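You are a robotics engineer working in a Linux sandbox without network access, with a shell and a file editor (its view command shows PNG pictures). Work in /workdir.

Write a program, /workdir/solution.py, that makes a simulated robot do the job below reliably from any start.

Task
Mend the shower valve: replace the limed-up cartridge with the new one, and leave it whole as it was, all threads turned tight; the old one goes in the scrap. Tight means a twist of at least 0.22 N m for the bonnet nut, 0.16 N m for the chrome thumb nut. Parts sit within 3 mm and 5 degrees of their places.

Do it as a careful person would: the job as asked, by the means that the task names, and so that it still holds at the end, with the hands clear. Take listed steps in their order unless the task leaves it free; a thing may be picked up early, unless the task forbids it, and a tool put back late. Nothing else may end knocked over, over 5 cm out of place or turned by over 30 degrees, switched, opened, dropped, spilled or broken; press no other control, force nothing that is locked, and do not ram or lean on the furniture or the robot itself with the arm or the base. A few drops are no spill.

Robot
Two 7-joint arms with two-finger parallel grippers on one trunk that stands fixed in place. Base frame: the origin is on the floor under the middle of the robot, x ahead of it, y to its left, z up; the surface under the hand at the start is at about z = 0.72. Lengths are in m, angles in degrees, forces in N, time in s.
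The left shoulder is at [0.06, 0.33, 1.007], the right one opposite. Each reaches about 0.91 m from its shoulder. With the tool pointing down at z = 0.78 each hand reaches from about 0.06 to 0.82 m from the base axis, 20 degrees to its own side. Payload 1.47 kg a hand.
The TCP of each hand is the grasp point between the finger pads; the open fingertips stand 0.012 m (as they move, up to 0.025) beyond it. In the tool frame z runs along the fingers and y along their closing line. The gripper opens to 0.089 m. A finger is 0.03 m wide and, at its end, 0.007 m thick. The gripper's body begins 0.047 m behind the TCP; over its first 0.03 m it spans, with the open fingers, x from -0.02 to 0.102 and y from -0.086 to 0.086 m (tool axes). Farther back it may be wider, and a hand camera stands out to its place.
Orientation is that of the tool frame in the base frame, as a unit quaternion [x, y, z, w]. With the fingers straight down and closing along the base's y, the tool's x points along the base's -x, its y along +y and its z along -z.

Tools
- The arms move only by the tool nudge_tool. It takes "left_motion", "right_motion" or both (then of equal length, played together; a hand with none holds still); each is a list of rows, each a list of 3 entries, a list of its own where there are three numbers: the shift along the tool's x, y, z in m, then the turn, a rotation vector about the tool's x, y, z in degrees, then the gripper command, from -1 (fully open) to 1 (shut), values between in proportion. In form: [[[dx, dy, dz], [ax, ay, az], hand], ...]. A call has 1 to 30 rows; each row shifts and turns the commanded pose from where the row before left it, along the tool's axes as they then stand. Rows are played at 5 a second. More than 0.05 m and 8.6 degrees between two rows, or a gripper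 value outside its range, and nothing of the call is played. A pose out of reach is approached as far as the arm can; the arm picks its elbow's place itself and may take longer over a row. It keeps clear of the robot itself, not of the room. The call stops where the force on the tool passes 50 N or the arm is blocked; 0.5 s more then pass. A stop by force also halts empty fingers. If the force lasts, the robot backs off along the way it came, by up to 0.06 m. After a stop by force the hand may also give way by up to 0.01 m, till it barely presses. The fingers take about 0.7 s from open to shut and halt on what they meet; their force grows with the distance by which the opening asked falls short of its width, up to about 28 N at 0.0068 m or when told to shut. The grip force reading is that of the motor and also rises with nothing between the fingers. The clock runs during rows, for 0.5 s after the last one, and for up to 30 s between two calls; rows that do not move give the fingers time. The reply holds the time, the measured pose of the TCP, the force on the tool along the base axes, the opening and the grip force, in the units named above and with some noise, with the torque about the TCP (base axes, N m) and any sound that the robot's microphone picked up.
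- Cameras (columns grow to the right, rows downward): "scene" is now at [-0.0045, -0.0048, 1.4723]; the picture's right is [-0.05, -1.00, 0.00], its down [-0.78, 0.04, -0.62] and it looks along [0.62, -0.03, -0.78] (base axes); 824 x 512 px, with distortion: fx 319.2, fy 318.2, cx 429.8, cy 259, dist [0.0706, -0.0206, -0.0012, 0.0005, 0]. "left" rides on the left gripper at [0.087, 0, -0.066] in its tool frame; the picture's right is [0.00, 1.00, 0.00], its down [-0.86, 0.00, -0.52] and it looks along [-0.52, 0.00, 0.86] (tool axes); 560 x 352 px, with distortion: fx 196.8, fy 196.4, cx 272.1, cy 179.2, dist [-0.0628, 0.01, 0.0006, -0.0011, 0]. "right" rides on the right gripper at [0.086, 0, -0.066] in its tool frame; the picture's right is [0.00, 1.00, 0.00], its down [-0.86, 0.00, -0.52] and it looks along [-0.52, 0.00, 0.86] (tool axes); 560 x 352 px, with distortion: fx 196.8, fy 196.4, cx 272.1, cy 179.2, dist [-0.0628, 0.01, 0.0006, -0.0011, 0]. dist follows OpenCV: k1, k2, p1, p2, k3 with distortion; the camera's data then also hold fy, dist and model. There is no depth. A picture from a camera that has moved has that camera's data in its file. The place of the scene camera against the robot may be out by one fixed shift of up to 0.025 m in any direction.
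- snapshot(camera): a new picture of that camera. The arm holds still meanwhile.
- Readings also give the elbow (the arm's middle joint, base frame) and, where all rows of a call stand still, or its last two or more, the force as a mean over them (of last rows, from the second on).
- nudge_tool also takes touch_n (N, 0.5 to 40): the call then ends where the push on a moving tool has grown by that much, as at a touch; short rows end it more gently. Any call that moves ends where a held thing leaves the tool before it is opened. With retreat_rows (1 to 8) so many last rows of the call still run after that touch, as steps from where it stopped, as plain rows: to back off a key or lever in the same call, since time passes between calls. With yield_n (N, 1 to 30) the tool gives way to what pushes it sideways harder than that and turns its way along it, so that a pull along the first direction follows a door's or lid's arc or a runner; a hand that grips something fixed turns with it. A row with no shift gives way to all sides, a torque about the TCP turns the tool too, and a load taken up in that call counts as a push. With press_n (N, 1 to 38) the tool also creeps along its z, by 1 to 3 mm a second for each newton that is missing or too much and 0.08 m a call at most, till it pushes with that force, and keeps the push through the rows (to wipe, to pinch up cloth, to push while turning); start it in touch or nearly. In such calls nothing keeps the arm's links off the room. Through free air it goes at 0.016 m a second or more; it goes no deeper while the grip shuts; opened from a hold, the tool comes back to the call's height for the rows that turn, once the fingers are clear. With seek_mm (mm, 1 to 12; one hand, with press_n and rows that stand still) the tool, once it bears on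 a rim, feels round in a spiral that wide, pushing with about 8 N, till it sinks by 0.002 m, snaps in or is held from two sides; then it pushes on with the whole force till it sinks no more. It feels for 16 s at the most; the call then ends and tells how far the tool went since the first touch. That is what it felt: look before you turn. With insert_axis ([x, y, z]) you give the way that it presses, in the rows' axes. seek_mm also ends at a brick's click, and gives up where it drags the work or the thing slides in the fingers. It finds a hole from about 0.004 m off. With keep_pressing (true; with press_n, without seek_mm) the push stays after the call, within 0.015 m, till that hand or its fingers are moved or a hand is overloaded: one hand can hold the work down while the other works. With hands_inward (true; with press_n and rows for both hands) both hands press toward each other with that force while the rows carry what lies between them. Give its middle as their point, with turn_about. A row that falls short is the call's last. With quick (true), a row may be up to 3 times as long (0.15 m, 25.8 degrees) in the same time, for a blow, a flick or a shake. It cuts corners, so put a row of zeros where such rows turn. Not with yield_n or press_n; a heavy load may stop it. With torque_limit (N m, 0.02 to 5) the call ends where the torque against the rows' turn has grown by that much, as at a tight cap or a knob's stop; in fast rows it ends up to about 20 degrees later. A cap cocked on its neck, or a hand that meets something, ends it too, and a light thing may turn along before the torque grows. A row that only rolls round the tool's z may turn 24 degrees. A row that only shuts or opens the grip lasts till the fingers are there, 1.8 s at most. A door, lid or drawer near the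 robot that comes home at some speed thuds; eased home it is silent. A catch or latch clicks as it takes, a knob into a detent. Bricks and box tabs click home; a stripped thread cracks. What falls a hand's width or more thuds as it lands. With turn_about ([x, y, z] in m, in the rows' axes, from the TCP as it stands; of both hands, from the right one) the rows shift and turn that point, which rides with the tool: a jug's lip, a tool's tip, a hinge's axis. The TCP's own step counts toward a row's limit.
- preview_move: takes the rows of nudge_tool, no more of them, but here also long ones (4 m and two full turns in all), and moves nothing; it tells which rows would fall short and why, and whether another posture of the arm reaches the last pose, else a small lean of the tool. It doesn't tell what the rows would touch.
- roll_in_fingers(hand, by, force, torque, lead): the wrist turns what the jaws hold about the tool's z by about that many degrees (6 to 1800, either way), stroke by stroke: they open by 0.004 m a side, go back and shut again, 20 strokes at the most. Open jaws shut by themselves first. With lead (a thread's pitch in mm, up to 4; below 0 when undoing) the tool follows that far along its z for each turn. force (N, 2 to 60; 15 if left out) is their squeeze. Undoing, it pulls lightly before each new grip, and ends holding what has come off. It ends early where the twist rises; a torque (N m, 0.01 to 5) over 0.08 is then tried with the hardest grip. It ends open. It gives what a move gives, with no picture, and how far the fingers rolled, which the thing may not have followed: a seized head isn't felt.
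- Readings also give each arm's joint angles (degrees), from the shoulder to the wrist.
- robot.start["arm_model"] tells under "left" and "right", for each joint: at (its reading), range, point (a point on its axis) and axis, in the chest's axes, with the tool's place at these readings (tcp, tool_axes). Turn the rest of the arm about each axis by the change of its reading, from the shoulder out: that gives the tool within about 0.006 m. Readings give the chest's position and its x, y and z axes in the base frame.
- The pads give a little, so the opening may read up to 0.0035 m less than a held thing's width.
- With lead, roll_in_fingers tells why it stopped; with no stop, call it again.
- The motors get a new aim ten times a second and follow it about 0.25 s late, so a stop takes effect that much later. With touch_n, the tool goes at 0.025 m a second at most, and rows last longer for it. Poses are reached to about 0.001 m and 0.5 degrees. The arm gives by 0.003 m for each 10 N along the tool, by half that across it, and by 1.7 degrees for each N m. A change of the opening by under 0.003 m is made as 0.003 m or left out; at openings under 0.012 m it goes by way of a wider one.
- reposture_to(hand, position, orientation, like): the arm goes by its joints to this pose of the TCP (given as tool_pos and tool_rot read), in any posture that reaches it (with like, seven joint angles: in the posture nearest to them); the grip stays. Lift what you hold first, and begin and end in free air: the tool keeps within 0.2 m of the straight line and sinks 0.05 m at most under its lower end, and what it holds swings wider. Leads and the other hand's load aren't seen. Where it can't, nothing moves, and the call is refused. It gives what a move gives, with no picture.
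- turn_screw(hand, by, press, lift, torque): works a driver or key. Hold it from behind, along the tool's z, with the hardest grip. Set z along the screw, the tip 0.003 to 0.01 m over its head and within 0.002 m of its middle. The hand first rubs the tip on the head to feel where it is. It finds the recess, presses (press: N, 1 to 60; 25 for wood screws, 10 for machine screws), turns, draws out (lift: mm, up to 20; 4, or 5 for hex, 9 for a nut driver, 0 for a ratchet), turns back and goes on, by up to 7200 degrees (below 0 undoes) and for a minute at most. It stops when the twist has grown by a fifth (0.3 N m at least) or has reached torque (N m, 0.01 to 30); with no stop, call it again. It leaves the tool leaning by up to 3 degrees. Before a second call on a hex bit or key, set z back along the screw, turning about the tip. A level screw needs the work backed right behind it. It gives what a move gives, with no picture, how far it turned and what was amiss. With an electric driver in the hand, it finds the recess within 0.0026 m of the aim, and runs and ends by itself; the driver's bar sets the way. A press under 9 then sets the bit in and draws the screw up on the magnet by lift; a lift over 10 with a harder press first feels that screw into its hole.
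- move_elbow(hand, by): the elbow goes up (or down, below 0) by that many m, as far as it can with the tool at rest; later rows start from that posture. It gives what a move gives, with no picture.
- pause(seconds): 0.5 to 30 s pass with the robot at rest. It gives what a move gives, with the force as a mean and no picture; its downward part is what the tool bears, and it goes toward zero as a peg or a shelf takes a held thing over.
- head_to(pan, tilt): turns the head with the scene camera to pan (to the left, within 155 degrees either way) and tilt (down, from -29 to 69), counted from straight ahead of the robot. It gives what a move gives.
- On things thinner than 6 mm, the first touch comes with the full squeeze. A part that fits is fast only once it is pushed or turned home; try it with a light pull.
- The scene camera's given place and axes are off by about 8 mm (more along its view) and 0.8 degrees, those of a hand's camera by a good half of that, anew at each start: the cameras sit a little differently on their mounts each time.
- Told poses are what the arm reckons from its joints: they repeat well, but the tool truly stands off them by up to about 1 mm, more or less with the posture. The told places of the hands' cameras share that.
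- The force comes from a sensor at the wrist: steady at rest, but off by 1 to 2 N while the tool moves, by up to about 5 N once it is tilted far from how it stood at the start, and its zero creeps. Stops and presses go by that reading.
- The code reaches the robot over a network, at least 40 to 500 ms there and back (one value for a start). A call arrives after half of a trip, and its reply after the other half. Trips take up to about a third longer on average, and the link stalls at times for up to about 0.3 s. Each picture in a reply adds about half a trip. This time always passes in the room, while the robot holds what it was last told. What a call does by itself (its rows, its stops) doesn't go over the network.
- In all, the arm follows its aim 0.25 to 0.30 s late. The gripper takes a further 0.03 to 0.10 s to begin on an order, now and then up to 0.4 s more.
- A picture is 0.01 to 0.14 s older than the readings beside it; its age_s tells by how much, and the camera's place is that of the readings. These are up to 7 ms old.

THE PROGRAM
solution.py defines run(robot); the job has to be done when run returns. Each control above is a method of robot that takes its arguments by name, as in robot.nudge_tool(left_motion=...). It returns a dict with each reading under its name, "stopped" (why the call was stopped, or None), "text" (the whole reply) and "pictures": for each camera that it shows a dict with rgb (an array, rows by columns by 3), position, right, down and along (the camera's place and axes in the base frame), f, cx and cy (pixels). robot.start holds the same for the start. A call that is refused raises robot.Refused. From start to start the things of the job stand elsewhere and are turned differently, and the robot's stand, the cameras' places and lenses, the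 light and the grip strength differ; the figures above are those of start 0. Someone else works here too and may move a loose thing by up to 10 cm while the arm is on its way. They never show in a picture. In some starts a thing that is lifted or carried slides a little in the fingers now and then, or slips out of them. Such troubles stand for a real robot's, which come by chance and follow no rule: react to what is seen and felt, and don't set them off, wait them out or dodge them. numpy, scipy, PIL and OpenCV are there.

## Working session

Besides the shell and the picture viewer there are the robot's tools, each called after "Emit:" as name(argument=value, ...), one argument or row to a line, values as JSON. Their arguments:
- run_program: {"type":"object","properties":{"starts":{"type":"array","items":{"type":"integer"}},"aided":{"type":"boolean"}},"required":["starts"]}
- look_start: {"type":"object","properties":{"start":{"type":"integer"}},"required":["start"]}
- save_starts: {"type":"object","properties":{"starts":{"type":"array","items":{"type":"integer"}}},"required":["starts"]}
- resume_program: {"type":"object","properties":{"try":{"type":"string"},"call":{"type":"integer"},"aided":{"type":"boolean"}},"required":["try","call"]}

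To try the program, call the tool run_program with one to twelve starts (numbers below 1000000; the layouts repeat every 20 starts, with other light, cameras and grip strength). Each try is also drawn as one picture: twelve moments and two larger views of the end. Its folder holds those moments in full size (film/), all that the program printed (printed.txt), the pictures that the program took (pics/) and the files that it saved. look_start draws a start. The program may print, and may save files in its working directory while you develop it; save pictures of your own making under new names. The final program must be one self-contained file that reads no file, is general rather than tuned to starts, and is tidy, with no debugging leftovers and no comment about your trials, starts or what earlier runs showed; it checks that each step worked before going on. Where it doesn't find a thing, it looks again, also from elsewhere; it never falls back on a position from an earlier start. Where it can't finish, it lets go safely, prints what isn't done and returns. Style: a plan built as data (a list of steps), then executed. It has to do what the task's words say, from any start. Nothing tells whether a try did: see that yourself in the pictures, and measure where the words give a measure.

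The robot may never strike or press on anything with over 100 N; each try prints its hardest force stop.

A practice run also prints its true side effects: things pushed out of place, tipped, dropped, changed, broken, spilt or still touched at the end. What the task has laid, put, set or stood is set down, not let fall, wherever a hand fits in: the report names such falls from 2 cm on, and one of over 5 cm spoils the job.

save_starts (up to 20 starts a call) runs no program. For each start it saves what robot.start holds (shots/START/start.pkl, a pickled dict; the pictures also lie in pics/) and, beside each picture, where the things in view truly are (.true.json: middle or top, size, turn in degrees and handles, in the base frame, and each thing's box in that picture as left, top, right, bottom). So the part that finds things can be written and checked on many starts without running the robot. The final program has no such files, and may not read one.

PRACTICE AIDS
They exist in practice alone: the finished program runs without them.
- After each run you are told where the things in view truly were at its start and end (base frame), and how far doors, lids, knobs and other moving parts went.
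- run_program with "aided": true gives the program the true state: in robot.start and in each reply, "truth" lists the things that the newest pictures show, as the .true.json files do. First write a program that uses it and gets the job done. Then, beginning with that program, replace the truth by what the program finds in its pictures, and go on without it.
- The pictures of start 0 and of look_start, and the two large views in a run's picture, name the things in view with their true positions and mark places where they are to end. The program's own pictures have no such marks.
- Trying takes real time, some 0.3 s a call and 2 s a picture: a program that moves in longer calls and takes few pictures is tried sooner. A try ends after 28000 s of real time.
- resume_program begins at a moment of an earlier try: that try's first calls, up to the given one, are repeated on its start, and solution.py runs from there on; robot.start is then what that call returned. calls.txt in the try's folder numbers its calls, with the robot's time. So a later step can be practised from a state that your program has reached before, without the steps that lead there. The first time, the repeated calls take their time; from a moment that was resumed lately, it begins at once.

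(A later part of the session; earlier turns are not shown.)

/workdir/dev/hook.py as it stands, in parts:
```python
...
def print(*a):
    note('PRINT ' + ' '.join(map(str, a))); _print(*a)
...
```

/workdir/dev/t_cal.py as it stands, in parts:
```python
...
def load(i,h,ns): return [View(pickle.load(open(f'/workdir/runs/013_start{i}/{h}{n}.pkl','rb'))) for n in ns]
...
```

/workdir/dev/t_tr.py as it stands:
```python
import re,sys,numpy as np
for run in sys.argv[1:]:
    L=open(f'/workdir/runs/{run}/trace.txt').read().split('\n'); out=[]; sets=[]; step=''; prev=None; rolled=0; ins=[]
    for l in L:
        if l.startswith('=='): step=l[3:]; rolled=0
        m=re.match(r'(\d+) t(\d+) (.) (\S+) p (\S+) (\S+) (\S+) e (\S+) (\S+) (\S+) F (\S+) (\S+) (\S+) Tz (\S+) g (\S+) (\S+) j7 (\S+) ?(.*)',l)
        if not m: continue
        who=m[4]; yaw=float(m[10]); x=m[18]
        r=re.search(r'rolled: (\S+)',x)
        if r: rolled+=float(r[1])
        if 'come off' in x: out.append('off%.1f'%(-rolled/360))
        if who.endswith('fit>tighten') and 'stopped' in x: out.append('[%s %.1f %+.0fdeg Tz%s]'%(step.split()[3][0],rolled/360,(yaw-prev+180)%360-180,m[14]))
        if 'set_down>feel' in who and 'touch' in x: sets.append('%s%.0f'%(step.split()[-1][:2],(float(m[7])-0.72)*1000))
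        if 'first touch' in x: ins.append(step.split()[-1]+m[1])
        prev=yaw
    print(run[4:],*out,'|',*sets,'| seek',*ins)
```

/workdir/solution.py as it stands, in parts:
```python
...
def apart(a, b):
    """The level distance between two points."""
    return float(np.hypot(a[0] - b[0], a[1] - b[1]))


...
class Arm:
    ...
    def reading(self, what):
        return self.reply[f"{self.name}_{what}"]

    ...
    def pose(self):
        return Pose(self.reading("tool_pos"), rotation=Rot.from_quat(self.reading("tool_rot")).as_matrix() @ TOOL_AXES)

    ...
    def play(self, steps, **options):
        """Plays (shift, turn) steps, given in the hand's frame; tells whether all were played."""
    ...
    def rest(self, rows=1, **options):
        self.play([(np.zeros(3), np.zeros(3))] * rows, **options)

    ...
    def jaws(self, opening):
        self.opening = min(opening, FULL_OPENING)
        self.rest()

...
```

View /workdir/start0/pics/000_scene.png

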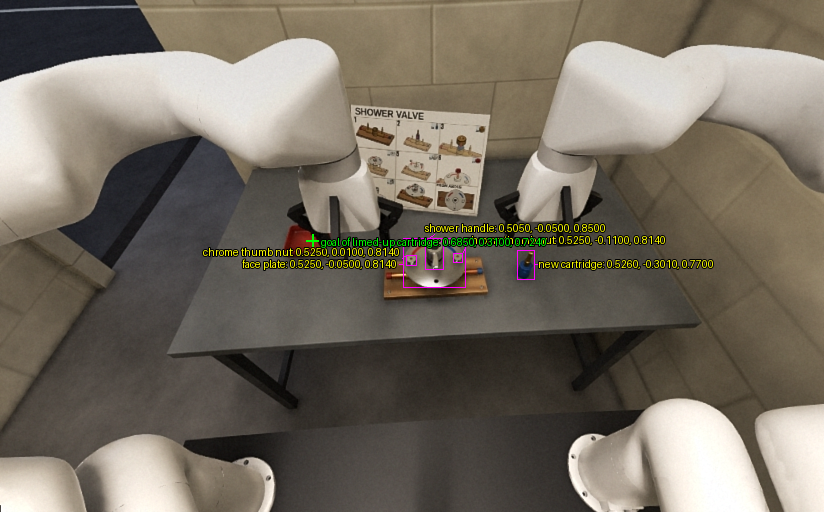

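```bash
cd /workdir/dev && python3 t_tr.py $(cd ../runs; ls -d 015_*) ; awk '/== screw on the right/,/== fit the stop/' ../runs/015_start20/trace.txt | cut -c1-260
```

```text
start20 off6.1 off6.3 off3.1 [b 2.9 -4deg Tz-0.11] [r 6.0 -6deg Tz0.02] [l 6.0 -22deg Tz0.05] | ha25 ri26 nu26 nu26 pl30 nu39 sc99 | seek plate270 nut348 ring395 handle424
start21 off6.2 off6.5 off3.2 [b 3.0 -1deg Tz-0.37] [r 6.0 -11deg Tz-0.19] [l 6.0 -0deg Tz-0.08] | ha26 ri26 nu26 nu27 pl29 nu38 sc99 nu38 nu39 | seek
start22 off6.1 off6.4 off4.6 [b 2.9 -1deg Tz-0.13] [r 6.0 -13deg Tz0.06] [l 6.0 -1deg Tz-0.19] | ha25 ri27 nu26 nu26 pl30 nu41 sc99 ha27 | seek
start23 off6.2 off6.5 off5.1 [b 3.0 -3deg Tz-0.13] [r 6.0 -14deg Tz-0.02] [l 6.0 -23deg Tz-0.02] | ha27 ri27 nu27 nu27 pl31 nu46 sc119 sc119 ca100 ca98 | seek cartridge235 cartridge243 cartridge252
start24 off6.1 off6.4 off3.2 [b 3.0 -1deg Tz-0.19] [r 6.0 -26deg Tz0.10] [l 6.0 -10deg Tz-0.03] | ha26 ri27 nu27 nu26 pl31 nu38 sc100 ca100 ca97 ha30 | seek
start25 off6.1 off6.4 off3.2 [b 2.9 -2deg Tz0.04] [r 6.0 -12deg Tz0.05] [l 6.1 -1deg Tz-0.14] | ha26 ri26 nu28 nu27 pl30 nu38 sc100 | seek nut353
start26 off6.2 off6.3 off3.7 [b 3.4 -8deg Tz-0.21] [r 6.0 -1deg Tz-0.05] [l 6.0 -0deg Tz-0.09] | ha26 ri26 nu26 nu26 pl30 nu38 sc99 ca95 nu38 | seek
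start27 off6.2 off6.5 off3.6 [b 2.9 -1deg Tz-0.13] [r 6.0 -19deg Tz-0.01] [l 6.0 -1deg Tz-0.06] | ha42 ha42 ri26 nu28 nu27 pl30 nu39 sc106 ha30 ha31 ha26 | seek
start28 off6.1 off6.3 off3.7 [b 3.0 -2deg Tz-0.04] [r 6.0 -1deg Tz-0.17] [l 6.0 -11deg Tz-0.11] | ha26 ri26 nu26 nu28 pl30 nu39 sc99 | seek
start29 off6.1 off6.3 off3.7 [b 2.9 -1deg Tz-0.12] [r 6.0 -5deg Tz-0.14] [l 6.0 -1deg Tz-0.16] | ha26 ri26 nu27 nu26 pl31 nu39 sc99 | seek
start30 off6.2 off6.2 off3.7 [b 2.9 -1deg Tz-0.29] [r 6.0 -18deg Tz0.04] [l 6.0 -0deg Tz-0.11] | ha27 ri27 nu28 nu27 pl30 nu40 sc100 | seek
start31 off6.1 off6.2 off3.2 [b 3.0 -2deg Tz0.03] [r 6.0 -19deg Tz0.05] [l 6.1 -0deg Tz-0.11] | ha26 ri27 nu27 nu26 pl29 nu39 sc99 ca96 nu27 nu27 | seek cartridge201 cartridge208 cartridge216 cartridge243 nut374 handle482
== screw on the right thumb nut
278 t1011 l use>withdraw>travel p 0.3281 0.4210 1.0475 e -0.4 0.2 120.0 F 0.2 0.1 -0.4 Tz -0.01 g 0.0216 0 j7 -67 
279 t1015 r locate>look_for>travel p 0.4679 -0.4409 0.8110 e -0.1 -0.4 -119.3 F 0.2 0.7 1.3 Tz -0.03 g 0.0000 22 j7 -80 
280 snap right _l>locate>look_for
      * located right thumb nut 0.5064 -0.3693 yaw -0.0
281 t1017 r fit>grip>jaws p 0.4676 -0.4406 0.8110 e -0.1 -0.4 -119.3 F 0.2 0.7 1.1 Tz -0.03 g 0.0400 0 j7 -80 
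282 t1019 r fit>grip>travel p 0.5062 -0.3696 0.7835 e 0.1 -0.2 -119.7 F -0.2 0.9 1.2 Tz -0.04 g 0.0400 0 j7 -73 
283 t1020 r fit>grip>settle p 0.5069 -0.3697 0.7643 e 0.1 -0.2 -119.7 F 0.1 0.6 1.0 Tz -0.01 g 0.0400 0 j7 -76 
284 t1020 r fit>grip>settle p 0.5065 -0.3699 0.7644 e 0.1 -0.2 -119.7 F 0.1 0.6 1.0 Tz -0.02 g 0.0400 0 j7 -76 
285 t1021 r fit>grip>settle p 0.5063 -0.3686 0.7646 e 0.1 -0.2 -119.7 F 0.0 0.8 1.1 Tz -0.02 g 0.0400 0 j7 -76 
286 t1022 r fit>grip>settle p 0.5062 -0.3699 0.7631 e 0.1 -0.2 -119.7 F 0.1 0.7 1.0 Tz -0.03 g 0.0400 0 j7 -76 
287 t1024 r fit>grip>feel p 0.5061 -0.3698 0.7473 e 0.1 -0.3 -119.7 F 0.2 0.7 0.9 Tz -0.02 g 0.0400 0 j7 -77 
288 t1025 r fit>grip>settle p 0.5061 -0.3696 0.7464 e 0.1 -0.2 -119.7 F 0.0 0.7 0.9 Tz -0.03 g 0.0400 0 j7 -78 
289 t1025 r fit>grip>settle p 0.5061 -0.3697 0.7464 e 0.1 -0.2 -119.7 F -0.1 0.7 0.9 Tz -0.03 g 0.0400 0 j7 -78 
290 t1026 r fit>grip>settle p 0.5063 -0.3686 0.7475 e 0.2 -0.3 -119.7 F 0.0 0.7 1.0 Tz -0.03 g 0.0400 0 j7 -77 
291 t1027 r fit>grip>settle p 0.5060 -0.3699 0.7461 e 0.1 -0.3 -119.7 F 0.3 0.8 1.0 Tz -0.04 g 0.0400 0 j7 -78 
292 t1028 r fit>grip>jaws p 0.5071 -0.3701 0.7472 e 0.1 -0.2 -119.7 F 0.1 0.6 0.9 Tz -0.03 g 0.0248 28 j7 -78 
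293 snap right _run_code>fit>seen_in_hand
294 t1032 r _run_code>fit>travel p 0.5232 -0.1098 0.8649 e 0.1 -0.1 176.3 F 0.3 0.8 0.6 Tz -0.03 g 0.0248 28 j7 24 
        T chrome thumb nut 0.524 -0.110 0.845 y-18 t0
295 snap right _run_code>fit>seen_in_hand
        T chrome thumb nut 0.490 0.451 0.727 y-60 t0
      * slid 0.26 seen 0.94 1.00
296 t1034 r fit>insert>settle p 0.5237 -0.1097 0.8490 e 0.1 -0.2 176.3 F 0.2 0.9 1.2 Tz -0.03 g 0.0248 27 j7 24 
        T chrome thumb nut 0.524 -0.110 0.829 y-18 t0
297 t1034 r fit>insert>settle p 0.5247 -0.1108 0.8495 e 0.1 -0.1 176.3 F 0.1 1.0 0.8 Tz -0.04 g 0.0248 28 j7 23 
298 t1035 r fit>insert>settle p 0.5247 -0.1097 0.8495 e 0.1 -0.1 176.4 F -0.1 1.1 0.9 Tz -0.03 g 0.0248 28 j7 24 
299 t1036 r fit>insert>settle p 0.5247 -0.1096 0.8505 e 0.1 -0.1 175.8 F 0.0 0.8 0.8 Tz -0.03 g 0.0248 28 j7 24 
        T chrome thumb nut 0.525 -0.110 0.831 y-18 t0
300 t1038 r fit>insert>feel p 0.5247 -0.1103 0.8405 e 0.1 -0.1 175.8 F 0.5 0.8 1.2 Tz -0.04 g 0.0248 28 j7 24 stopped in row 9 (right hand): touch
        T chrome thumb nut 0.525 -0.110 0.820 y-18 t0
301 t1101 r fit>screw_down>roll p 0.5247 -0.1105 0.8368 e 0.5 0.4 15.5 F 0.5 0.4 1.3 Tz -0.04 g 0.0376 0 j7 175 fingers rolled: 1060.0 | strokes: 7
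        T chrome thumb nut 0.490 0.451 0.727 y-60 t0
        T chrome thumb nut 0.525 -0.110 0.818 y1 t0
302 t1102 r fit>screw_down>jaws p 0.5247 -0.1105 0.8368 e 0.5 0.4 15.5 F 0.5 0.4 1.2 Tz -0.03 g 0.0376 0 j7 175 
303 t1103 r fit>screw_down>settle p 0.5255 -0.1105 0.8367 e -0.1 0.1 15.5 F 0.1 0.2 1.0 Tz -0.02 g 0.0376 0 j7 176 
304 t1104 r fit>screw_down>settle p 0.5255 -0.1104 0.8367 e -0.1 0.1 15.5 F 0.1 0.2 1.0 Tz -0.02 g 0.0376 0 j7 176 
305 t1165 r fit>screw_down>roll p 0.5257 -0.1111 0.8340 e 1.0 0.6 15.2 F -0.3 0.3 0.7 Tz -0.03 g 0.0376 0 j7 175 fingers rolled: 900.0 | strokes: 6
        T chrome thumb nut 0.525 -0.110 0.815 y-179 t0
306 t1166 r fit>screw_down>jaws p 0.5257 -0.1112 0.8340 e 1.0 0.6 15.2 F -0.3 0.4 0.8 Tz -0.03 g 0.0376 0 j7 175 
307 t1167 r fit>screw_down>settle p 0.5249 -0.1106 0.8336 e -0.1 -0.1 15.2 F -0.2 0.4 0.9 Tz -0.03 g 0.0376 0 j7 175 
308 t1168 r fit>screw_down>settle p 0.5248 -0.1091 0.8348 e -0.1 -0.1 14.9 F -0.4 0.3 1.0 Tz -0.02 g 0.0348 0 j7 175 
309 t1169 r fit>screw_down>settle p 0.5248 -0.1105 0.8347 e -0.1 -0.1 14.9 F -0.5 0.2 1.1 Tz -0.02 g 0.0348 0 j7 175 
310 t1204 r fit>screw_down>roll p 0.5250 -0.1102 0.8336 e 0.2 0.5 -144.3 F -0.4 0.4 0.8 Tz -0.03 g 0.0372 0 j7 -12 fingers rolled: 207.0 | strokes: 4 | stopped: the twist at the wrist rose to the torque asked for
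        T chrome thumb nut 0.525 -0.110 0.814 y-24 t0
311 t1204 r fit>screw_down>jaws p 0.5250 -0.1103 0.8336 e 0.2 0.5 -144.3 F -0.3 0.3 0.8 Tz -0.03 g 0.0372 0 j7 -12 
        T chrome thumb nut 0.490 0.451 0.727 y-60 t0
312 t1205 r fit>screw_down>settle p 0.5251 -0.1102 0.8337 e -0.1 0.1 -144.3 F -0.6 0.4 0.7 Tz -0.03 g 0.0372 0 j7 -12 
313 t1206 r _run_code>fit>tighten p 0.5252 -0.1103 0.8337 e -0.1 0.1 -151.9 F -0.2 0.0 1.0 Tz -0.01 g 0.0372 0 j7 -4 
314 t1207 r fit>tighten>settle p 0.5251 -0.1102 0.8337 e -0.1 0.1 -151.9 F -0.3 0.0 0.9 Tz -0.01 g 0.0372 0 j7 -5 
315 t1208 r fit>tighten>jaws p 0.5251 -0.1103 0.8337 e 0.0 0.1 -151.8 F 0.0 -0.2 0.8 Tz -0.10 g 0.0248 28 j7 -5 
316 t1217 r _run_code>fit>tighten p 0.5252 -0.1104 0.8336 e 0.0 0.0 178.6 F -0.1 0.0 0.8 Tz 0.17 g 0.0244 28 j7 24 
317 t1218 r fit>tighten>jaws p 0.5252 -0.1104 0.8336 e 0.0 0.0 178.1 F -0.1 0.5 0.8 Tz -0.01 g 0.0364 0 j7 24 
318 t1219 r _run_code>fit>tighten p 0.5250 -0.1099 0.8343 e 0.1 -0.1 -171.1 F 0.0 0.5 0.7 Tz -0.03 g 0.0364 0 j7 14 
319 t1220 r fit>tighten>settle p 0.5252 -0.1103 0.8343 e 0.1 -0.1 -171.2 F -0.2 0.2 0.7 Tz -0.02 g 0.0364 0 j7 14 
320 t1220 r fit>tighten>settle p 0.5254 -0.1102 0.8339 e 0.0 0.0 -170.7 F -0.5 0.6 0.7 Tz -0.03 g 0.0364 0 j7 14 
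321 t1222 r fit>tighten>jaws p 0.5250 -0.1102 0.8334 e -0.0 -0.1 -170.7 F -0.5 0.2 1.0 Tz -0.17 g 0.0244 28 j7 14 
322 t1225 r _run_code>fit>tighten p 0.5252 -0.1103 0.8334 e 0.1 -0.0 -176.3 F 0.7 0.9 1.0 Tz 0.02 g 0.0240 28 j7 19 stopped in row 7 (right hand): the torque grew by the amount asked; the commanded pose is now the measured one
323 t1226 r fit>tighten>jaws p 0.5252 -0.1103 0.8334 e 0.0 0.0 -176.3 F -0.1 0.5 1.0 Tz -0.03 g 0.0360 0 j7 19 
324 t1227 r _run_code>fit>standing_proud p 0.5248 -0.1107 0.8641 e 0.0 0.0 -176.3 F -0.3 0.4 1.0 Tz -0.02 g 0.0360 0 j7 20 
325 t1228 r fit>standing_proud>jaws p 0.5249 -0.1107 0.8641 e 0.0 0.0 -176.3 F -0.3 0.5 1.0 Tz -0.02 g 0.0132 0 j7 20 
326 t1229 r _run_code>fit>standing_proud p 0.5248 -0.1107 0.8640 e 0.0 0.0 -176.3 F -0.4 0.5 1.1 Tz -0.02 g 0.0132 0 j7 20 
327 t1233 r fit>standing_proud>feel p 0.5253 -0.1101 0.8468 e 0.0 0.0 -176.3 F -0.4 -0.2 1.2 Tz -0.02 g 0.0132 0 j7 19 stopped in row 14 (right hand): touch
328 t1234 r _run_code>fit>standing_proud p 0.5249 -0.1103 0.8665 e 0.0 0.0 -176.3 F -0.1 0.3 1.0 Tz -0.02 g 0.0132 0 j7 20 
      * proud 0.6
== screw on the left thumb nut
329 t1239 r use>withdraw>travel p 0.3300 -0.4212 1.0497 e -0.1 -0.1 -119.9 F -0.4 0.4 0.8 Tz -0.02 g 0.0132 0 j7 -56 
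330 t1243 l locate>look_for>travel p 0.4516 0.5209 0.8087 e -0.2 0.1 119.6 F 0.2 0.1 -0.2 Tz -0.01 g 0.0216 0 j7 -93 
331 snap left _l>locate>look_for
      * located left thumb nut 0.4871 0.4506 yaw 0.0
332 t1245 l fit>grip>jaws p 0.4514 0.5207 0.8088 e -0.2 0.1 119.6 F 0.2 0.0 -0.3 Tz -0.01 g 0.0396 0 j7 -93 
333 t1247 l fit>grip>travel p 0.4873 0.4513 0.7816 e -0.1 0.2 120.0 F 0.2 0.2 -0.4 Tz -0.01 g 0.0396 0 j7 -85 
334 t1247 l fit>grip>settle p 0.4885 0.4518 0.7626 e -0.1 0.2 120.0 F 0.3 0.2 -0.8 Tz -0.01 g 0.0396 0 j7 -86 
335 t1248 l fit>grip>settle p 0.4869 0.4505 0.7632 e -0.1 0.2 120.0 F 0.2 0.2 -0.7 Tz -0.01 g 0.0396 0 j7 -86 
336 t1249 l fit>grip>settle p 0.4869 0.4506 0.7643 e -0.1 0.2 120.0 F 0.2 0.1 -0.8 Tz -0.01 g 0.0396 0 j7 -86 
337 t1251 l fit>grip>feel p 0.4872 0.4509 0.7487 e -0.1 0.2 120.0 F 0.3 0.0 -0.6 Tz -0.01 g 0.0396 0 j7 -88 
338 t1252 l fit>grip>settle p 0.4872 0.4509 0.7473 e -0.1 0.2 120.0 F 0.4 0.1 -0.4 Tz -0.01 g 0.0396 0 j7 -88 
339 t1252 l fit>grip>settle p 0.4868 0.4507 0.7464 e -0.1 0.2 120.0 F 0.2 0.4 -0.3 Tz -0.01 g 0.0396 0 j7 -88 
340 t1253 l fit>grip>jaws p 0.4869 0.4507 0.7465 e -0.1 0.2 120.0 F 0.1 0.1 -0.2 Tz -0.01 g 0.0240 28 j7 -88 
        T chrome thumb nut 0.488 0.450 0.727 y-61 t1
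341 snap left _run_code>fit>seen_in_hand
342 t1259 l _run_code>fit>travel p 0.5253 0.0078 0.8655 e -0.1 0.4 -167.4 F 0.1 0.3 -0.9 Tz -0.01 g 0.0240 28 j7 44 
        T chrome thumb nut 0.527 0.008 0.846 y12 t0
        T chrome thumb nut 0.525 -0.110 0.814 y-25 t0
343 snap left _run_code>fit>seen_in_hand
      * slid 0.46 seen 0.69 0.69
344 t1260 l fit>insert>settle p 0.5259 0.0086 0.8495 e -0.1 0.4 -167.4 F -0.1 0.2 -1.3 Tz 0.00 g 0.0240 28 j7 44 
        T chrome thumb nut 0.527 0.009 0.830 y12 t0
345 t1260 l fit>insert>settle p 0.5259 0.0085 0.8495 e -0.1 0.4 -167.4 F 0.0 0.3 -1.0 Tz -0.01 g 0.0240 28 j7 44 
346 t1261 l fit>insert>settle p 0.5269 0.0085 0.8493 e -0.1 0.4 -167.4 F 0.1 0.2 -0.9 Tz 0.00 g 0.0240 28 j7 44 
347 t1263 l fit>insert>feel p 0.5272 0.0084 0.8469 e -0.1 0.4 -167.4 F 0.5 0.1 -0.4 Tz 0.00 g 0.0240 28 j7 44 stopped in row 5 (left hand): touch
        T chrome thumb nut 0.529 0.009 0.827 y12 t0
348 t1269 l _run_code>fit>insert p 0.5234 0.0093 0.8401 e 0.2 0.4 -167.3 F 0.4 -0.6 0.5 Tz 0.02 g 0.0240 28 j7 44 the left tool went since the first touch: [-0.0039, 0.0011, -0.0069] | stopped in row 5 (left hand): it sank and bears again, or is held from two 
        T chrome thumb nut 0.525 0.010 0.820 y12 t0
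        T chrome thumb nut 0.525 -0.110 0.814 y-25 t0
349 t1334 l fit>screw_down>roll p 0.5250 0.0101 0.8381 e -0.8 -0.4 -48.2 F 0.2 0.5 -0.7 Tz -0.01 g 0.0364 0 j7 -175 fingers rolled: 1140.0 | strokes: 7
        T chrome thumb nut 0.525 0.010 0.817 y-48 t0
350 t1334 l fit>screw_down>jaws p 0.5250 0.0101 0.8381 e -0.8 -0.4 -48.2 F 0.1 0.5 -0.6 Tz -0.01 g 0.0364 0 j7 -175 
351 t1335 l fit>screw_down>settle p 0.5271 0.0090 0.8363 e 0.0 -0.1 -48.2 F 0.1 0.1 -0.5 Tz -0.01 g 0.0364 0 j7 -174 
352 t1336 l fit>screw_down>settle p 0.5271 0.0090 0.8365 e 0.1 -0.2 -48.2 F 0.2 0.3 -0.5 Tz -0.01 g 0.0364 0 j7 -174 
353 t1399 l fit>screw_down>roll p 0.5255 0.0092 0.8346 e 0.0 -0.4 -38.2 F 0.0 0.3 -0.7 Tz 0.00 g 0.0360 0 j7 -164 fingers rolled: 890.0 | strokes: 6
        T chrome thumb nut 0.525 0.010 0.815 y142 t0
354 t1400 l fit>screw_down>jaws p 0.5255 0.0092 0.8346 e 0.0 -0.4 -38.2 F 0.1 0.3 -0.6 Tz 0.00 g 0.0360 0 j7 -164 
355 t1400 l fit>screw_down>settle p 0.5266 0.0090 0.8344 e -0.0 0.4 -38.2 F 0.2 0.2 -0.7 Tz 0.00 g 0.0360 0 j7 -164 
356 t1401 l fit>screw_down>settle p 0.5266 0.0090 0.8346 e 0.1 0.3 -38.2 F 0.0 0.4 -0.5 Tz -0.01 g 0.0360 0 j7 -164 
357 t1402 l fit>screw_down>settle p 0.5267 0.0083 0.8335 e 0.1 0.4 -38.2 F 0.1 0.3 -0.7 Tz 0.00 g 0.0360 0 j7 -164 
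358 t1403 l fit>screw_down>settle p 0.5264 0.0091 0.8349 e 0.1 0.3 -38.2 F 0.2 0.3 -0.4 Tz 0.00 g 0.0360 0 j7 -164 
359 t1428 l fit>screw_down>roll p 0.5251 0.0102 0.8344 e 0.1 -0.1 54.5 F 0.1 0.2 -0.6 Tz 0.00 g 0.0364 0 j7 -80 fingers rolled: 132.0 | strokes: 3 | stopped: the twist at the wrist rose to the torque asked for
        T chrome thumb nut 0.525 0.010 0.814 y-6 t0
        T chrome thumb nut 0.525 -0.110 0.814 y-25 t0
360 t1428 l fit>screw_down>jaws p 0.5251 0.0102 0.8344 e 0.1 -0.1 54.5 F 0.1 0.2 -0.7 Tz 0.00 g 0.0364 0 j7 -80 
361 t1429 l fit>screw_down>settle p 0.5267 0.0091 0.8343 e 0.1 -0.1 54.5 F 0.0 0.3 -0.7 Tz 0.00 g 0.0364 0 j7 -79 
362 t1430 l fit>screw_down>settle p 0.5268 0.0081 0.8332 e 0.1 -0.1 54.5 F 0.2 0.4 -0.6 Tz 0.00 g 0.0364 0 j7 -79 
363 t1431 l fit>screw_down>settle p 0.5268 0.0089 0.8346 e -0.1 -0.1 54.5 F -0.1 0.2 -0.6 Tz 0.00 g 0.0364 0 j7 -80 
364 t1432 l fit>screw_down>settle p 0.5269 0.0092 0.8333 e 0.1 -0.1 54.5 F -0.2 0.0 -0.5 Tz 0.00 g 0.0364 0 j7 -79 
365 t1434 l _run_code>fit>tighten p 0.5274 0.0090 0.8336 e 0.1 0.1 103.2 F -0.1 0.0 -0.4 Tz -0.01 g 0.0364 0 j7 -35 
366 t1434 l fit>tighten>settle p 0.5273 0.0091 0.8337 e -0.1 0.1 103.2 F -0.1 -0.1 -0.3 Tz -0.01 g 0.0364 0 j7 -35 
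367 t1435 l fit>tighten>settle p 0.5273 0.0091 0.8336 e -0.1 0.1 103.2 F -0.1 -0.1 -0.5 Tz 0.00 g 0.0364 0 j7 -35 
368 t1436 l fit>tighten>settle p 0.5261 0.0079 0.8335 e -0.1 0.1 103.2 F 0.1 0.1 -0.7 Tz 0.00 g 0.0364 0 j7 -34 
369 t1437 l fit>tighten>settle p 0.5273 0.0091 0.8338 e -0.1 0.1 103.2 F 0.2 0.0 -0.7 Tz 0.00 g 0.0364 0 j7 -35 
370 t1438 l fit>tighten>jaws p 0.5254 0.0074 0.8332 e 0.2 -0.0 103.1 F -4.4 1.1 1.0 Tz -0.05 g 0.0248 28 j7 -35 
371 t1445 l _run_code>fit>tighten p 0.5246 0.0074 0.8337 e 0.2 -0.1 80.7 F -0.1 -0.9 -0.5 Tz 0.05 g 0.0244 28 j7 -55 stopped in row 24 (left hand): the torque grew by the amount asked; the commanded pose is now the measured one
372 t1446 l fit>tighten>jaws p 0.5246 0.0074 0.8337 e 0.2 -0.1 80.7 F 0.3 0.2 -0.5 Tz 0.00 g 0.0360 0 j7 -55 
373 t1447 l _run_code>fit>standing_proud p 0.5244 0.0079 0.8634 e 0.3 -0.1 80.7 F -0.2 0.3 -0.7 Tz 0.00 g 0.0360 0 j7 -56 
374 t1448 l fit>standing_proud>jaws p 0.5248 0.0078 0.8638 e 0.2 -0.1 80.7 F -0.1 0.3 -0.4 Tz 0.00 g 0.0132 0 j7 -56 
375 t1449 l _run_code>fit>standing_proud p 0.5269 0.0091 0.8638 e 0.2 -0.1 80.8 F -0.1 0.1 -0.4 Tz 0.00 g 0.0132 0 j7 -56 
376 t1453 l fit>standing_proud>feel p 0.5267 0.0083 0.8466 e 0.2 -0.1 80.8 F 0.1 0.3 0.2 Tz 0.00 g 0.0132 0 j7 -56 stopped in row 14 (left hand): touch
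377 t1454 l _run_code>fit>standing_proud p 0.5265 0.0090 0.8665 e -0.1 0.1 80.7 F 0.5 0.3 -0.5 Tz -0.01 g 0.0132 0 j7 -56 
      * proud 0.5
== fit the stop ring
```

```bash
cd /workdir/dev && awk '/== screw on the bonnet/,/== fit the face/' ../runs/015_start20/trace.txt | cut -c1-230 | tail -32; sed -n 308,313p ../runs/015_start20/calls.txt | cut -c1-200; python3 - <<'E'
import pickle
d=pickle.load(open('/workdir/runs/015_start20/p343.pkl','rb'))
print(d['readings']['text'][:1500]); print(d['truth'][:3])
E
```

```text
      * slid 0.14 seen 0.95 0.88
228 t857 l fit>insert>settle p 0.5263 -0.0512 0.8979 e 0.1 -0.1 -167.8 F 0.4 0.1 -2.0 Tz 0.00 g 0.0548 28 j7 29 
        T bonnet nut 0.527 -0.051 0.874 y-5 t0
229 t858 l fit>insert>settle p 0.5259 -0.0516 0.8980 e 0.1 -0.1 -167.8 F 0.3 0.1 -2.1 Tz 0.01 g 0.0548 28 j7 29 
230 t859 l fit>insert>settle p 0.5258 -0.0518 0.8987 e 0.1 -0.1 -167.8 F 0.5 0.2 -2.0 Tz 0.00 g 0.0548 28 j7 30 
231 t865 l fit>insert>feel p 0.5254 -0.0517 0.8533 e 0.1 -0.1 -167.8 F 0.3 0.4 -2.1 Tz 0.00 g 0.0548 28 j7 28 
        T bonnet nut 0.527 -0.052 0.830 y-5 t0
232 t871 l fit>insert>feel p 0.5245 -0.0504 0.8179 e -0.0 -0.3 -167.8 F -3.3 2.8 0.8 Tz 0.00 g 0.0548 28 j7 26 stopped in row 26 (left hand): touch
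        T bonnet nut 0.525 -0.050 0.793 y-6 t0
233 t943 l fit>screw_down>roll p 0.5253 -0.0496 0.8145 e 0.5 0.2 75.3 F 0.2 -0.1 -0.3 Tz -0.01 g 0.0692 0 j7 -59 fingers rolled: 1054.0 | strokes: 8 | stopped: the twist at the wrist rose to the torque asked for
        T bonnet nut 0.525 -0.050 0.789 y4 t0
234 t944 l fit>screw_down>jaws p 0.5252 -0.0496 0.8145 e 0.5 0.2 75.3 F 0.2 0.2 -0.4 Tz -0.01 g 0.0652 0 j7 -59 
235 t945 l fit>screw_down>settle p 0.5261 -0.0520 0.8124 e 0.1 -0.1 75.3 F 0.5 0.4 -0.4 Tz 0.00 g 0.0652 0 j7 -58 
236 t946 l fit>screw_down>settle p 0.5264 -0.0510 0.8136 e 0.0 0.0 75.3 F 0.3 0.1 -0.5 Tz -0.01 g 0.0652 0 j7 -59 
237 t947 l fit>screw_down>settle p 0.5261 -0.0509 0.8122 e 0.1 -0.1 75.3 F 0.3 0.2 -0.7 Tz 0.00 g 0.0652 0 j7 -58 
238 t948 l fit>screw_down>settle p 0.5262 -0.0518 0.8135 e 0.0 0.0 75.3 F 0.5 0.3 -0.4 Tz 0.00 g 0.0652 0 j7 -58 
239 t949 l _run_code>fit>tighten p 0.5257 -0.0516 0.8134 e 0.2 0.1 111.9 F 0.2 0.4 -0.5 Tz -0.01 g 0.0652 0 j7 -25 
240 t950 l fit>tighten>settle p 0.5257 -0.0513 0.8131 e 0.2 0.1 111.8 F 0.2 0.3 -0.6 Tz -0.01 g 0.0652 0 j7 -25 
241 t951 l fit>tighten>settle p 0.5257 -0.0513 0.8131 e 0.2 0.1 111.8 F 0.4 0.2 -0.6 Tz 0.00 g 0.0652 0 j7 -25 
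242 t952 l fit>tighten>settle p 0.5269 -0.0511 0.8130 e 0.2 -0.0 111.8 F 0.2 0.3 -0.5 Tz -0.01 g 0.0652 0 j7 -25 
243 t952 l fit>tighten>settle p 0.5268 -0.0512 0.8131 e 0.2 0.1 111.8 F 0.3 0.4 -0.5 Tz -0.01 g 0.0652 0 j7 -25 
244 t954 l fit>tighten>jaws p 0.5255 -0.0514 0.8133 e 0.3 0.0 111.8 F -2.7 2.1 1.8 Tz 0.01 g 0.0548 28 j7 -25 
245 t956 l _run_code>fit>tighten p 0.5254 -0.0515 0.8133 e 0.2 -0.0 108.0 F 0.1 0.3 -0.7 Tz -0.11 g 0.0548 28 j7 -29 stopped in row 5 (left hand): the torque grew by the amount asked; the commanded pose is now the measured one
        T bonnet nut 0.525 -0.050 0.789 y0 t0
246 t957 l fit>tighten>jaws p 0.5254 -0.0515 0.8133 e 0.2 -0.0 108.0 F 0.3 0.1 -0.6 Tz -0.01 g 0.0644 0 j7 -29 
247 t959 l _run_code>fit>standing_proud p 0.5256 -0.0514 0.8458 e 0.2 -0.0 108.0 F 0.1 0.7 -0.5 Tz -0.01 g 0.0644 0 j7 -29 
248 t960 l fit>standing_proud>jaws p 0.5256 -0.0515 0.8458 e 0.2 -0.0 108.0 F 0.2 0.7 -0.5 Tz -0.01 g 0.0296 0 j7 -29 
249 t961 l _run_code>fit>standing_proud p 0.5266 -0.0514 0.8462 e 0.2 -0.0 108.0 F 0.1 0.5 -0.4 Tz -0.01 g 0.0296 0 j7 -29 
250 t964 l fit>standing_proud>feel p 0.5263 -0.0511 0.8281 e 0.2 -0.0 108.0 F 0.1 0.2 0.4 Tz 0.00 g 0.0292 0 j7 -29 stopped in row 15 (left hand): touch
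251 t966 l _run_code>fit>standing_proud p 0.5264 -0.0511 0.8488 e 0.2 0.1 108.0 F 0.5 0.3 -0.8 Tz -0.01 g 0.0296 0 j7 -29 
      * proud -0.3
== fit the face plate
308 1168.2 s nudge_tool
309 1169.1 s nudge_tool
310 1203.6 s roll_in_fingers
311 1204.5 s nudge_tool
312 1205.3 s nudge_tool
313 1206.1 s nudge_tool
time_s: 1258.6
left_tool_pos: [0.5253, 0.0078, 0.8655]
left_tool_rot: [0.994, 0.11, 0.003, -0.001]
left_wrist_force: [0.1, 0.3, -0.9]
left_wrist_torque: [-0.08, -0.01, -0.01]
left_finger_gap: 0.024
left_gripper_force: 27.8
left_joint angles: [43.9, 24.4, -10.3, 102.3, 4.9, 53.5, 44.2]
left_elbow: [0.1881, 0.2202, 1.252]
right_tool_pos: [0.3302, -0.421, 1.0497]
right_tool_rot: [0.866, 0.501, -0.001, 0.0]
right_wrist_force: [-0.3, 0.1, 0.9]
right_wrist_torque: [-0.02, -0.06, -0.02]
right_finger_gap: 0.0132
right_gripper_force: 0.2
right_joint angles: [23.2, -45.6, -28.3, 135.7, -19.9, 86.5, -56.3]
right_elbow: [-0.093, -0.4229, 1.2449]
left joints allow a turn about the tool's z of: [260.0, -160.0]
chest position: [-0.0001, 0.0001, 1.0071]
chest axes: [[1.0, -0.0001, 0.0], [0.0001, 1.0, 0.0], [0.0, 0.0, 1.0]]
head pan, tilt: [0.1, 52.0]
[{'name': 'new cartridge', 'centre': [0.523, -0.05, 0.806], 'size': [0.035, 0.039, 0.1], 'yaw': -90.0, 'tilt': 0, 'foot_top_z': [0.756, 0.856]}, {'name': 'face plate', 'centre': [0.525, -0.051, 0.814], 'size': [0.163, 0.164, 0.02], 'yaw': -90.0, 'tilt': 0, 'foot_top_z': [0.804, 0.825]}, {'name': 'shower handle', 'centre': [0.475, 0.359, 0.735], 'size': [0.044, 0.084, 0.03], 'yaw': -61.0, 'tilt': 0, 'foot_top_z': [0.72, 0.75]}]
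```

```bash
cd /workdir/dev && cat > x_tight.py <<'E'

def note(t): pass
def run(robot):
    import sys
    HAND=globals()['X_HAND']; NAME=globals()['X_NAME']; W=globals()['X_W']
    arm=Arm(robot,HAND); arm.opening=arm.gap
    def yaw():
        T=[t for t in arm.reply.get('truth') or [] if t['name']==NAME]
        if not T: return None
        t=min(T,key=lambda t:apart(t['centre'],arm.pose.position)); return t['yaw']
    def show(tag):
        snd=[x for x in arm.reply['text'].split('\n') if 'sound' in x or 'crack' in x or 'stopp' in x]
        print('%s hand %.1f Tz %.2f gap %.4f F %s nut %s %s'%(tag,arm.pose.yaw,arm.reading('wrist_torque')[2],arm.gap,arm.reading('wrist_force'),yaw(),snd))
    Z=(np.zeros(3),np.zeros(3))
    arm.rest(2); show('open')
    arm.jaws(0); show('shut')
    for k in range(X_N):
        arm.play([(np.zeros(3),np.array([0,0,-X_STEP])),Z]); show('fwd')
        if abs(arm.reading('wrist_torque')[2])>X_MAX: break
    arm.jaws(W+0.012); show('open'); arm.aim=arm.pose
    arm.jaws(0); show('shut')
    for k in range(X_B):
        arm.play([(np.zeros(3),np.array([0,0,X_STEP])),Z]); show('back')
    arm.jaws(W+0.012); show('open'); arm.aim=arm.pose
    arm.jaws(0); show('shut')
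    for k in range(X_B):
        arm.play([(np.zeros(3),np.array([0,0,-X_STEP])),Z]); show('fwd')
        if abs(arm.reading('wrist_torque')[2])>X_MAX: break
    arm.jaws(W+0.012); show('open')
E
cat src/[0-4]_*.py x_tight.py > ../solution.py; echo "X_HAND='right';X_NAME='chrome thumb nut';X_W=0.024;X_N=20;X_B=25;X_STEP=2.0;X_MAX=0.6" >> ../solution.py
```

```text
(no output)
```

Emit:
resume_program(
  try="015_start20",
  call=312,
  aided=true,
)

```text
start 20: the program ran to its end; ended at 1287 s after 77 calls; force stops 0; side effects: none; picture: runs/016_start20/film.png
truly, at the start (base frame, m): new cartridge middle [0.526, -0.301, 0.77], turned -111.0 degrees; face plate middle [0.525, -0.05, 0.814], turned -90.0 degrees; shower handle middle [0.505, -0.05, 0.85], turned -90.0 degrees; chrome thumb nut middle [0.525, 0.01, 0.814], turned -90.0 degrees; chrome thumb nut middle [0.525, -0.11, 0.814], turned -90.0 degrees; scrap top [0.685, 0.31, 0.724], turned -90.0 degrees
truly, at the end (base frame, m): new cartridge middle [0.523, -0.05, 0.806], turned -90.0 degrees; face plate middle [0.525, -0.051, 0.814], turned -90.0 degrees; stop ring middle [0.57, 0.369, 0.725], turned -31.0 degrees; shower handle middle [0.475, 0.359, 0.735], turned -61.0 degrees; chrome thumb nut middle [0.49, 0.451, 0.727], turned -60.0 degrees; chrome thumb nut middle [0.525, -0.11, 0.814], turned -23.0 degrees; limed-up cartridge middle [0.686, 0.303, 0.774], turned 60.0 degrees; scrap top [0.685, 0.31, 0.724], turned -90.0 degrees; shower valve leaflet middle [0.905, -0.021, 0.853], turned -102.0 degrees
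0] nut -6.0 []
back hand -150.5 Tz -0.03 gap 0.0244 F [-0.2, -0.3, 0.9] nut -4.0 []
back hand -148.2 Tz -0.02 gap 0.0244 F [-0.1, 0.0, 1.1] nut -2.0 []
back hand -146.2 Tz -0.04 gap 0.0244 F [-0.1, 0.4, 1.2] nut 0.0 []
back hand -144.4 Tz -0.03 gap 0.0244 F [-0.2, 0.4, 0.9] nut 2.0 []
back hand -142.1 Tz -0.04 gap 0.0244 F [-0.4, -0.1, 0.9] nut 4.0 []
back hand -140.4 Tz -0.03 gap 0.0244 F [-0.4, -0.5, 1.0] nut 6.0 []
back hand -138.2 Tz -0.05 gap 0.0244 F [0.2, -0.2, 0.9] nut 8.0 []
back hand -136.2 Tz -0.03 gap 0.0244 F [0.0, 0.5, 1.3] nut 10.0 []
back hand -134.4 Tz -0.02 gap 0.0244 F [-0.8, 0.5, 1.4] nut 12.0 []
open hand -134.4 Tz -0.03 gap 0.0364 F [-0.6, 0.3, 0.9] nut 12.0 []
shut hand -134.4 Tz -0.02 gap 0.0244 F [-0.6, 0.3, 1.0] nut 12.0 []
fwd hand -136.3 Tz -0.01 gap 0.0244 F [-0.3, -0.2, 0.9] nut 10.0 []
fwd hand -138.2 Tz 0.00 gap 0.0244 F [-0.6, -0.3, 1.1] nut 8.0 []
fwd hand -140.1 Tz -0.01 gap 0.0244 F [0.0, -0.1, 0.9] nut 6.0 []
fwd hand -142.1 Tz -0.01 gap 0.0244 F [-0.2, 0.2, 1.1] nut 4.0 []
fwd hand -144.1 Tz -0.01 gap 0.0244 F [-0.4, 0.4, 0.9] nut 2.0 []
fwd hand -146.2 Tz 0.00 gap 0.0244 F [-0.5, 0.6, 1.2] nut 0.0 []
fwd hand -148.0 Tz -0.01 gap 0.0244 F [-0.4, 0.0, 1.1] nut -2.0 []
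fwd hand -150.3 Tz -0.01 gap 0.0244 F [-0.3, 0.0, 1.5] nut -4.0 []
fwd hand -152.2 Tz 0.00 gap 0.0244 F [0.0, 0.3, 1.0] nut -6.0 []
fwd hand -154.2 Tz 0.00 gap 0.0244 F [-0.2, 0.2, 0.9] nut -8.0 []
fwd hand -156.2 Tz 0.04 gap 0.0244 F [-0.6, 0.8, 1.0] nut -10.0 []
fwd hand -158.2 Tz 0.07 gap 0.0244 F [-0.6, 0.7, 0.9] nut -12.0 []
fwd hand -160.0 Tz -0.05 gap 0.0244 F [-0.6, 0.3, 1.0] nut -13.0 []
fwd hand -162.1 Tz -0.01 gap 0.0244 F [-0.1, 0.0, 1.2] nut -14.0 []
fwd hand -164.0 Tz 0.13 gap 0.0240 F [0.0, -0.3, 1.3] nut -15.0 []
fwd hand -166.1 Tz 0.15 gap 0.0240 F [-0.3, -0.5, 1.3] nut -16.0 []
fwd hand -168.1 Tz 0.07 gap 0.0240 F [-0.1, -0.4, 1.3] nut -18.0 []
fwd hand -169.8 Tz 0.21 gap 0.0240 F [-0.3, 0.2, 1.1] nut -19.0 []
fwd hand -172.0 Tz 0.25 gap 0.0244 F [-0.7, 0.4, 1.0] nut -20.0 []
fwd hand -173.7 Tz 0.25 gap 0.0244 F [-0.2, -0.1, 1.0] nut -21.0 []
fwd hand -175.9 Tz 0.31 gap 0.0244 F [-0.2, 0.0, 1.2] nut -22.0 []
fwd hand -177.6 Tz 0.35 gap 0.0244 F [0.1, -0.1, 1.1] nut -23.0 []
fwd hand -179.8 Tz 0.23 gap 0.0244 F [-0.3, -0.6, 1.3] nut -23.0 []
fwd hand 178.3 Tz 0.25 gap 0.0248 F [-0.1, -0.1, 1.3] nut -23.0 []
fwd hand 176.2 Tz 0.23 gap 0.0248 F [-0.5, 0.4, 1.1] nut -23.0 []
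open hand 175.6 Tz -0.01 gap 0.0356 F [-0.4, 0.3, 1.3] nut -23.0 []
```

```bash
cd /workdir && head -42 runs/016_start20/printed.txt | cut -c1-90
```

```text
open hand -144.3 Tz -0.03 gap 0.0372 F [-0.6, 0.3, 0.7] nut -24.0 []
shut hand -144.3 Tz 0.07 gap 0.0240 F [-0.5, 0.1, 0.6] nut -24.0 []
fwd hand -145.9 Tz 0.17 gap 0.0240 F [0.1, 0.1, 1.1] nut -24.0 []
fwd hand -147.6 Tz 0.20 gap 0.0244 F [-0.2, 0.2, 1.1] nut -24.0 []
fwd hand -149.9 Tz 0.30 gap 0.0244 F [-0.1, 0.5, 0.9] nut -25.0 []
fwd hand -151.6 Tz 0.24 gap 0.0248 F [-0.3, 0.5, 1.0] nut -25.0 []
fwd hand -153.8 Tz 0.27 gap 0.0248 F [0.2, 0.0, 0.9] nut -25.0 []
fwd hand -155.8 Tz 0.09 gap 0.0248 F [0.4, -0.5, 0.8] nut -25.0 []
fwd hand -157.7 Tz 0.14 gap 0.0248 F [-0.4, -0.2, 1.5] nut -25.0 []
fwd hand -160.1 Tz 0.11 gap 0.0248 F [0.0, 0.3, 0.8] nut -25.0 []
fwd hand -161.7 Tz 0.13 gap 0.0248 F [-0.3, 0.2, 1.0] nut -25.0 []
fwd hand -164.0 Tz 0.13 gap 0.0248 F [-0.4, 0.5, 0.9] nut -25.0 []
fwd hand -166.0 Tz -0.02 gap 0.0248 F [-0.5, 0.1, 1.4] nut -25.0 []
fwd hand -168.1 Tz -0.15 gap 0.0248 F [-1.4, 0.2, 1.0] nut -25.0 []
fwd hand -170.1 Tz 0.05 gap 0.0244 F [0.4, 0.2, 1.2] nut -25.0 []
fwd hand -172.2 Tz 0.09 gap 0.0244 F [-0.3, 0.2, 1.1] nut -25.0 []
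fwd hand -173.9 Tz 0.04 gap 0.0240 F [-0.5, 0.4, 0.8] nut -25.0 []
fwd hand -175.6 Tz 0.22 gap 0.0240 F [0.0, 0.6, 0.9] nut -25.0 []
fwd hand -177.7 Tz 0.15 gap 0.0244 F [-0.3, 0.4, 0.7] nut -25.0 []
fwd hand -179.9 Tz 0.24 gap 0.0244 F [-0.2, 0.5, 0.9] nut -26.0 []
fwd hand 178.3 Tz 0.23 gap 0.0244 F [-0.4, 0.3, 0.8] nut -26.0 []
fwd hand 176.3 Tz 0.25 gap 0.0248 F [-2.6, -0.6, 0.7] nut -26.0 []
open hand 175.8 Tz -0.01 gap 0.0356 F [-0.6, 0.1, 0.8] nut -26.0 []
shut hand 175.8 Tz -0.08 gap 0.0248 F [-0.7, -0.8, 1.3] nut -26.0 []
back hand 177.6 Tz -0.15 gap 0.0244 F [-0.2, 0.1, 0.8] nut -26.0 []
back hand 179.5 Tz 0.03 gap 0.0244 F [0.3, 0.5, 1.1] nut -26.0 []
back hand -178.5 Tz -0.07 gap 0.0244 F [0.2, 0.3, 1.3] nut -26.0 []
back hand -176.4 Tz -0.13 gap 0.0240 F [0.1, 0.2, 0.8] nut -26.0 []
back hand -174.7 Tz -0.13 gap 0.0240 F [-0.3, 0.0, 0.8] nut -26.0 []
back hand -172.7 Tz -0.29 gap 0.0244 F [-0.6, 0.6, 0.9] nut -25.0 []
back hand -170.9 Tz -0.18 gap 0.0244 F [0.0, 0.4, 0.6] nut -25.0 []
back hand -168.6 Tz -0.15 gap 0.0244 F [0.1, 0.7, 0.8] nut -23.0 []
back hand -166.7 Tz -0.23 gap 0.0244 F [0.0, 0.5, 0.9] nut -21.0 []
back hand -164.5 Tz -0.04 gap 0.0244 F [-0.3, 0.5, 0.8] nut -19.0 []
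back hand -162.3 Tz -0.17 gap 0.0244 F [-0.3, 0.1, 0.7] nut -17.0 []
back hand -160.3 Tz 0.01 gap 0.0244 F [-0.2, 0.7, 0.9] nut -15.0 []
back hand -158.4 Tz -0.12 gap 0.0244 F [-0.3, 0.4, 1.0] nut -13.0 []
back hand -156.2 Tz -0.01 gap 0.0244 F [-0.4, 0.8, 1.1] nut -11.0 []
back hand -154.2 Tz -0.02 gap 0.0244 F [-0.4, 0.3, 1.1] nut -8.0 []
back hand -152.1 Tz -0.02 gap 0.0244 F [-0.3, 0.1, 1.0] nut -6.0 []
back hand -150.5 Tz -0.03 gap 0.0244 F [-0.2, -0.3, 0.9] nut -4.0 []
back hand -148.2 Tz -0.02 gap 0.0244 F [-0.1, 0.0, 1.1] nut -2.0 []
```

```bash
cd /workdir/dev && cat src/[0-4]_*.py x_tight.py > ../solution.py; echo "X_HAND='left';X_NAME='bonnet nut';X_W=0.053;X_N=22;X_B=22;X_STEP=2.0;X_MAX=1.6" >> ../solution.py
```

```text
(no output)
```

Emit:
resume_program(
  try="015_start20",
  call=234,
  aided=true,
)

```text
start 20: the program ran to its end; ended at 1021 s after 73 calls; force stops 0; side effects: none; picture: runs/017_start20/film.png
truly, at the start (base frame, m): new cartridge middle [0.526, -0.301, 0.77], turned -111.0 degrees; face plate middle [0.525, -0.05, 0.814], turned -90.0 degrees; shower handle middle [0.505, -0.05, 0.85], turned -90.0 degrees; chrome thumb nut middle [0.525, 0.01, 0.814], turned -90.0 degrees; chrome thumb nut middle [0.525, -0.11, 0.814], turned -90.0 degrees; scrap top [0.685, 0.31, 0.724], turned -90.0 degrees
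truly, at the end (base frame, m): new cartridge middle [0.524, -0.05, 0.806], turned -90.0 degrees; face plate middle [0.509, 0.23, 0.73], turned -90.0 degrees; stop ring middle [0.57, 0.369, 0.725], turned -31.0 degrees; shower handle middle [0.475, 0.359, 0.735], turned -61.0 degrees; bonnet nut middle [0.525, -0.05, 0.789], turned -3.0 degrees; chrome thumb nut middle [0.49, 0.451, 0.727], turned -60.0 degrees; chrome thumb nut middle [0.507, -0.37, 0.727], turned 46.0 degrees; limed-up cartridge middle [0.686, 0.303, 0.774], turned 60.0 degrees; scrap top [0.685, 0.31, 0.724], turned -90.0 degrees; shower valve leaflet middle [0.905, -0.021, 0.853], turned -102.0 degrees; scrap tray middle [0.685, 0.31, 0.735], turned -90.0 degrees
0, -0.6] nut None []
back hand 51.1 Tz -0.18 gap 0.0544 F [0.0, -0.1, -0.8] nut None []
back hand 53.0 Tz -0.15 gap 0.0544 F [0.2, 0.2, -0.7] nut None []
back hand 54.9 Tz -0.12 gap 0.0544 F [0.2, 0.3, -0.5] nut None []
back hand 56.9 Tz -0.08 gap 0.0544 F [0.2, 0.3, -0.3] nut None []
back hand 59.2 Tz -0.05 gap 0.0544 F [-0.8, 1.1, -0.5] nut None []
back hand 61.3 Tz -0.03 gap 0.0544 F [-0.1, 0.5, -0.4] nut None []
back hand 63.2 Tz -0.04 gap 0.0544 F [0.3, 0.4, -0.6] nut None []
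back hand 65.1 Tz -0.04 gap 0.0544 F [0.2, 0.1, -0.5] nut None []
back hand 67.2 Tz -0.04 gap 0.0544 F [0.1, -0.2, -0.5] nut None []
back hand 69.2 Tz -0.05 gap 0.0544 F [0.0, -0.1, -0.3] nut None []
back hand 71.0 Tz -0.03 gap 0.0544 F [0.1, 0.4, -0.4] nut None []
back hand 73.0 Tz -0.04 gap 0.0544 F [0.4, 0.4, -0.6] nut None []
back hand 75.0 Tz -0.04 gap 0.0544 F [-0.7, 0.9, -0.6] nut None []
open hand 75.2 Tz -0.01 gap 0.0652 F [0.2, 0.1, -0.5] nut None []
shut hand 75.2 Tz -0.01 gap 0.0544 F [0.1, 0.3, -0.5] nut None []
fwd hand 73.3 Tz 0.04 gap 0.0544 F [0.3, 0.3, -0.4] nut None []
fwd hand 71.4 Tz 0.03 gap 0.0544 F [0.4, 0.1, -0.6] nut None []
fwd hand 69.5 Tz 0.04 gap 0.0544 F [0.1, -0.2, -0.5] nut None []
fwd hand 67.3 Tz 0.04 gap 0.0544 F [0.5, 0.0, -0.4] nut None []
fwd hand 65.3 Tz 0.03 gap 0.0544 F [0.2, 0.3, -0.4] nut None []
fwd hand 63.5 Tz 0.04 gap 0.0544 F [0.5, 0.2, -0.3] nut None []
fwd hand 61.4 Tz 0.04 gap 0.0544 F [0.4, 0.1, -0.2] nut None []
fwd hand 59.2 Tz 0.04 gap 0.0544 F [0.3, 0.0, -0.4] nut None []
fwd hand 57.4 Tz 0.07 gap 0.0544 F [0.1, 0.2, -0.4] nut None []
fwd hand 55.4 Tz 0.10 gap 0.0544 F [0.1, -0.1, -0.5] nut None []
fwd hand 53.6 Tz 0.13 gap 0.0544 F [0.4, 0.0, -0.5] nut None []
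fwd hand 51.7 Tz 0.16 gap 0.0544 F [0.1, -0.1, -0.4] nut None []
fwd hand 49.7 Tz 0.19 gap 0.0544 F [0.5, 0.0, -0.6] nut None []
fwd hand 47.5 Tz 0.22 gap 0.0544 F [0.2, 0.2, -0.4] nut None []
fwd hand 45.9 Tz 0.23 gap 0.0544 F [0.4, 0.2, -0.7] nut None []
fwd hand 43.6 Tz 0.29 gap 0.0544 F [-0.2, 0.1, -0.6] nut None []
fwd hand 41.7 Tz 0.32 gap 0.0544 F [-0.1, -0.2, -0.6] nut None []
fwd hand 39.9 Tz 0.33 gap 0.0544 F [0.3, -0.1, -0.5] nut None []
fwd hand 38.0 Tz 0.34 gap 0.0544 F [0.4, -0.1, -0.4] nut None []
fwd hand 35.9 Tz 0.38 gap 0.0544 F [0.4, -0.1, -0.5] nut None []
fwd hand 34.0 Tz 0.32 gap 0.0544 F [0.7, 0.2, -0.4] nut None []
fwd hand 31.9 Tz 0.27 gap 0.0540 F [1.9, 0.8, -0.5] nut None []
open hand 31.3 Tz -0.02 gap 0.0648 F [0.4, 0.3, -0.5] nut None []
```

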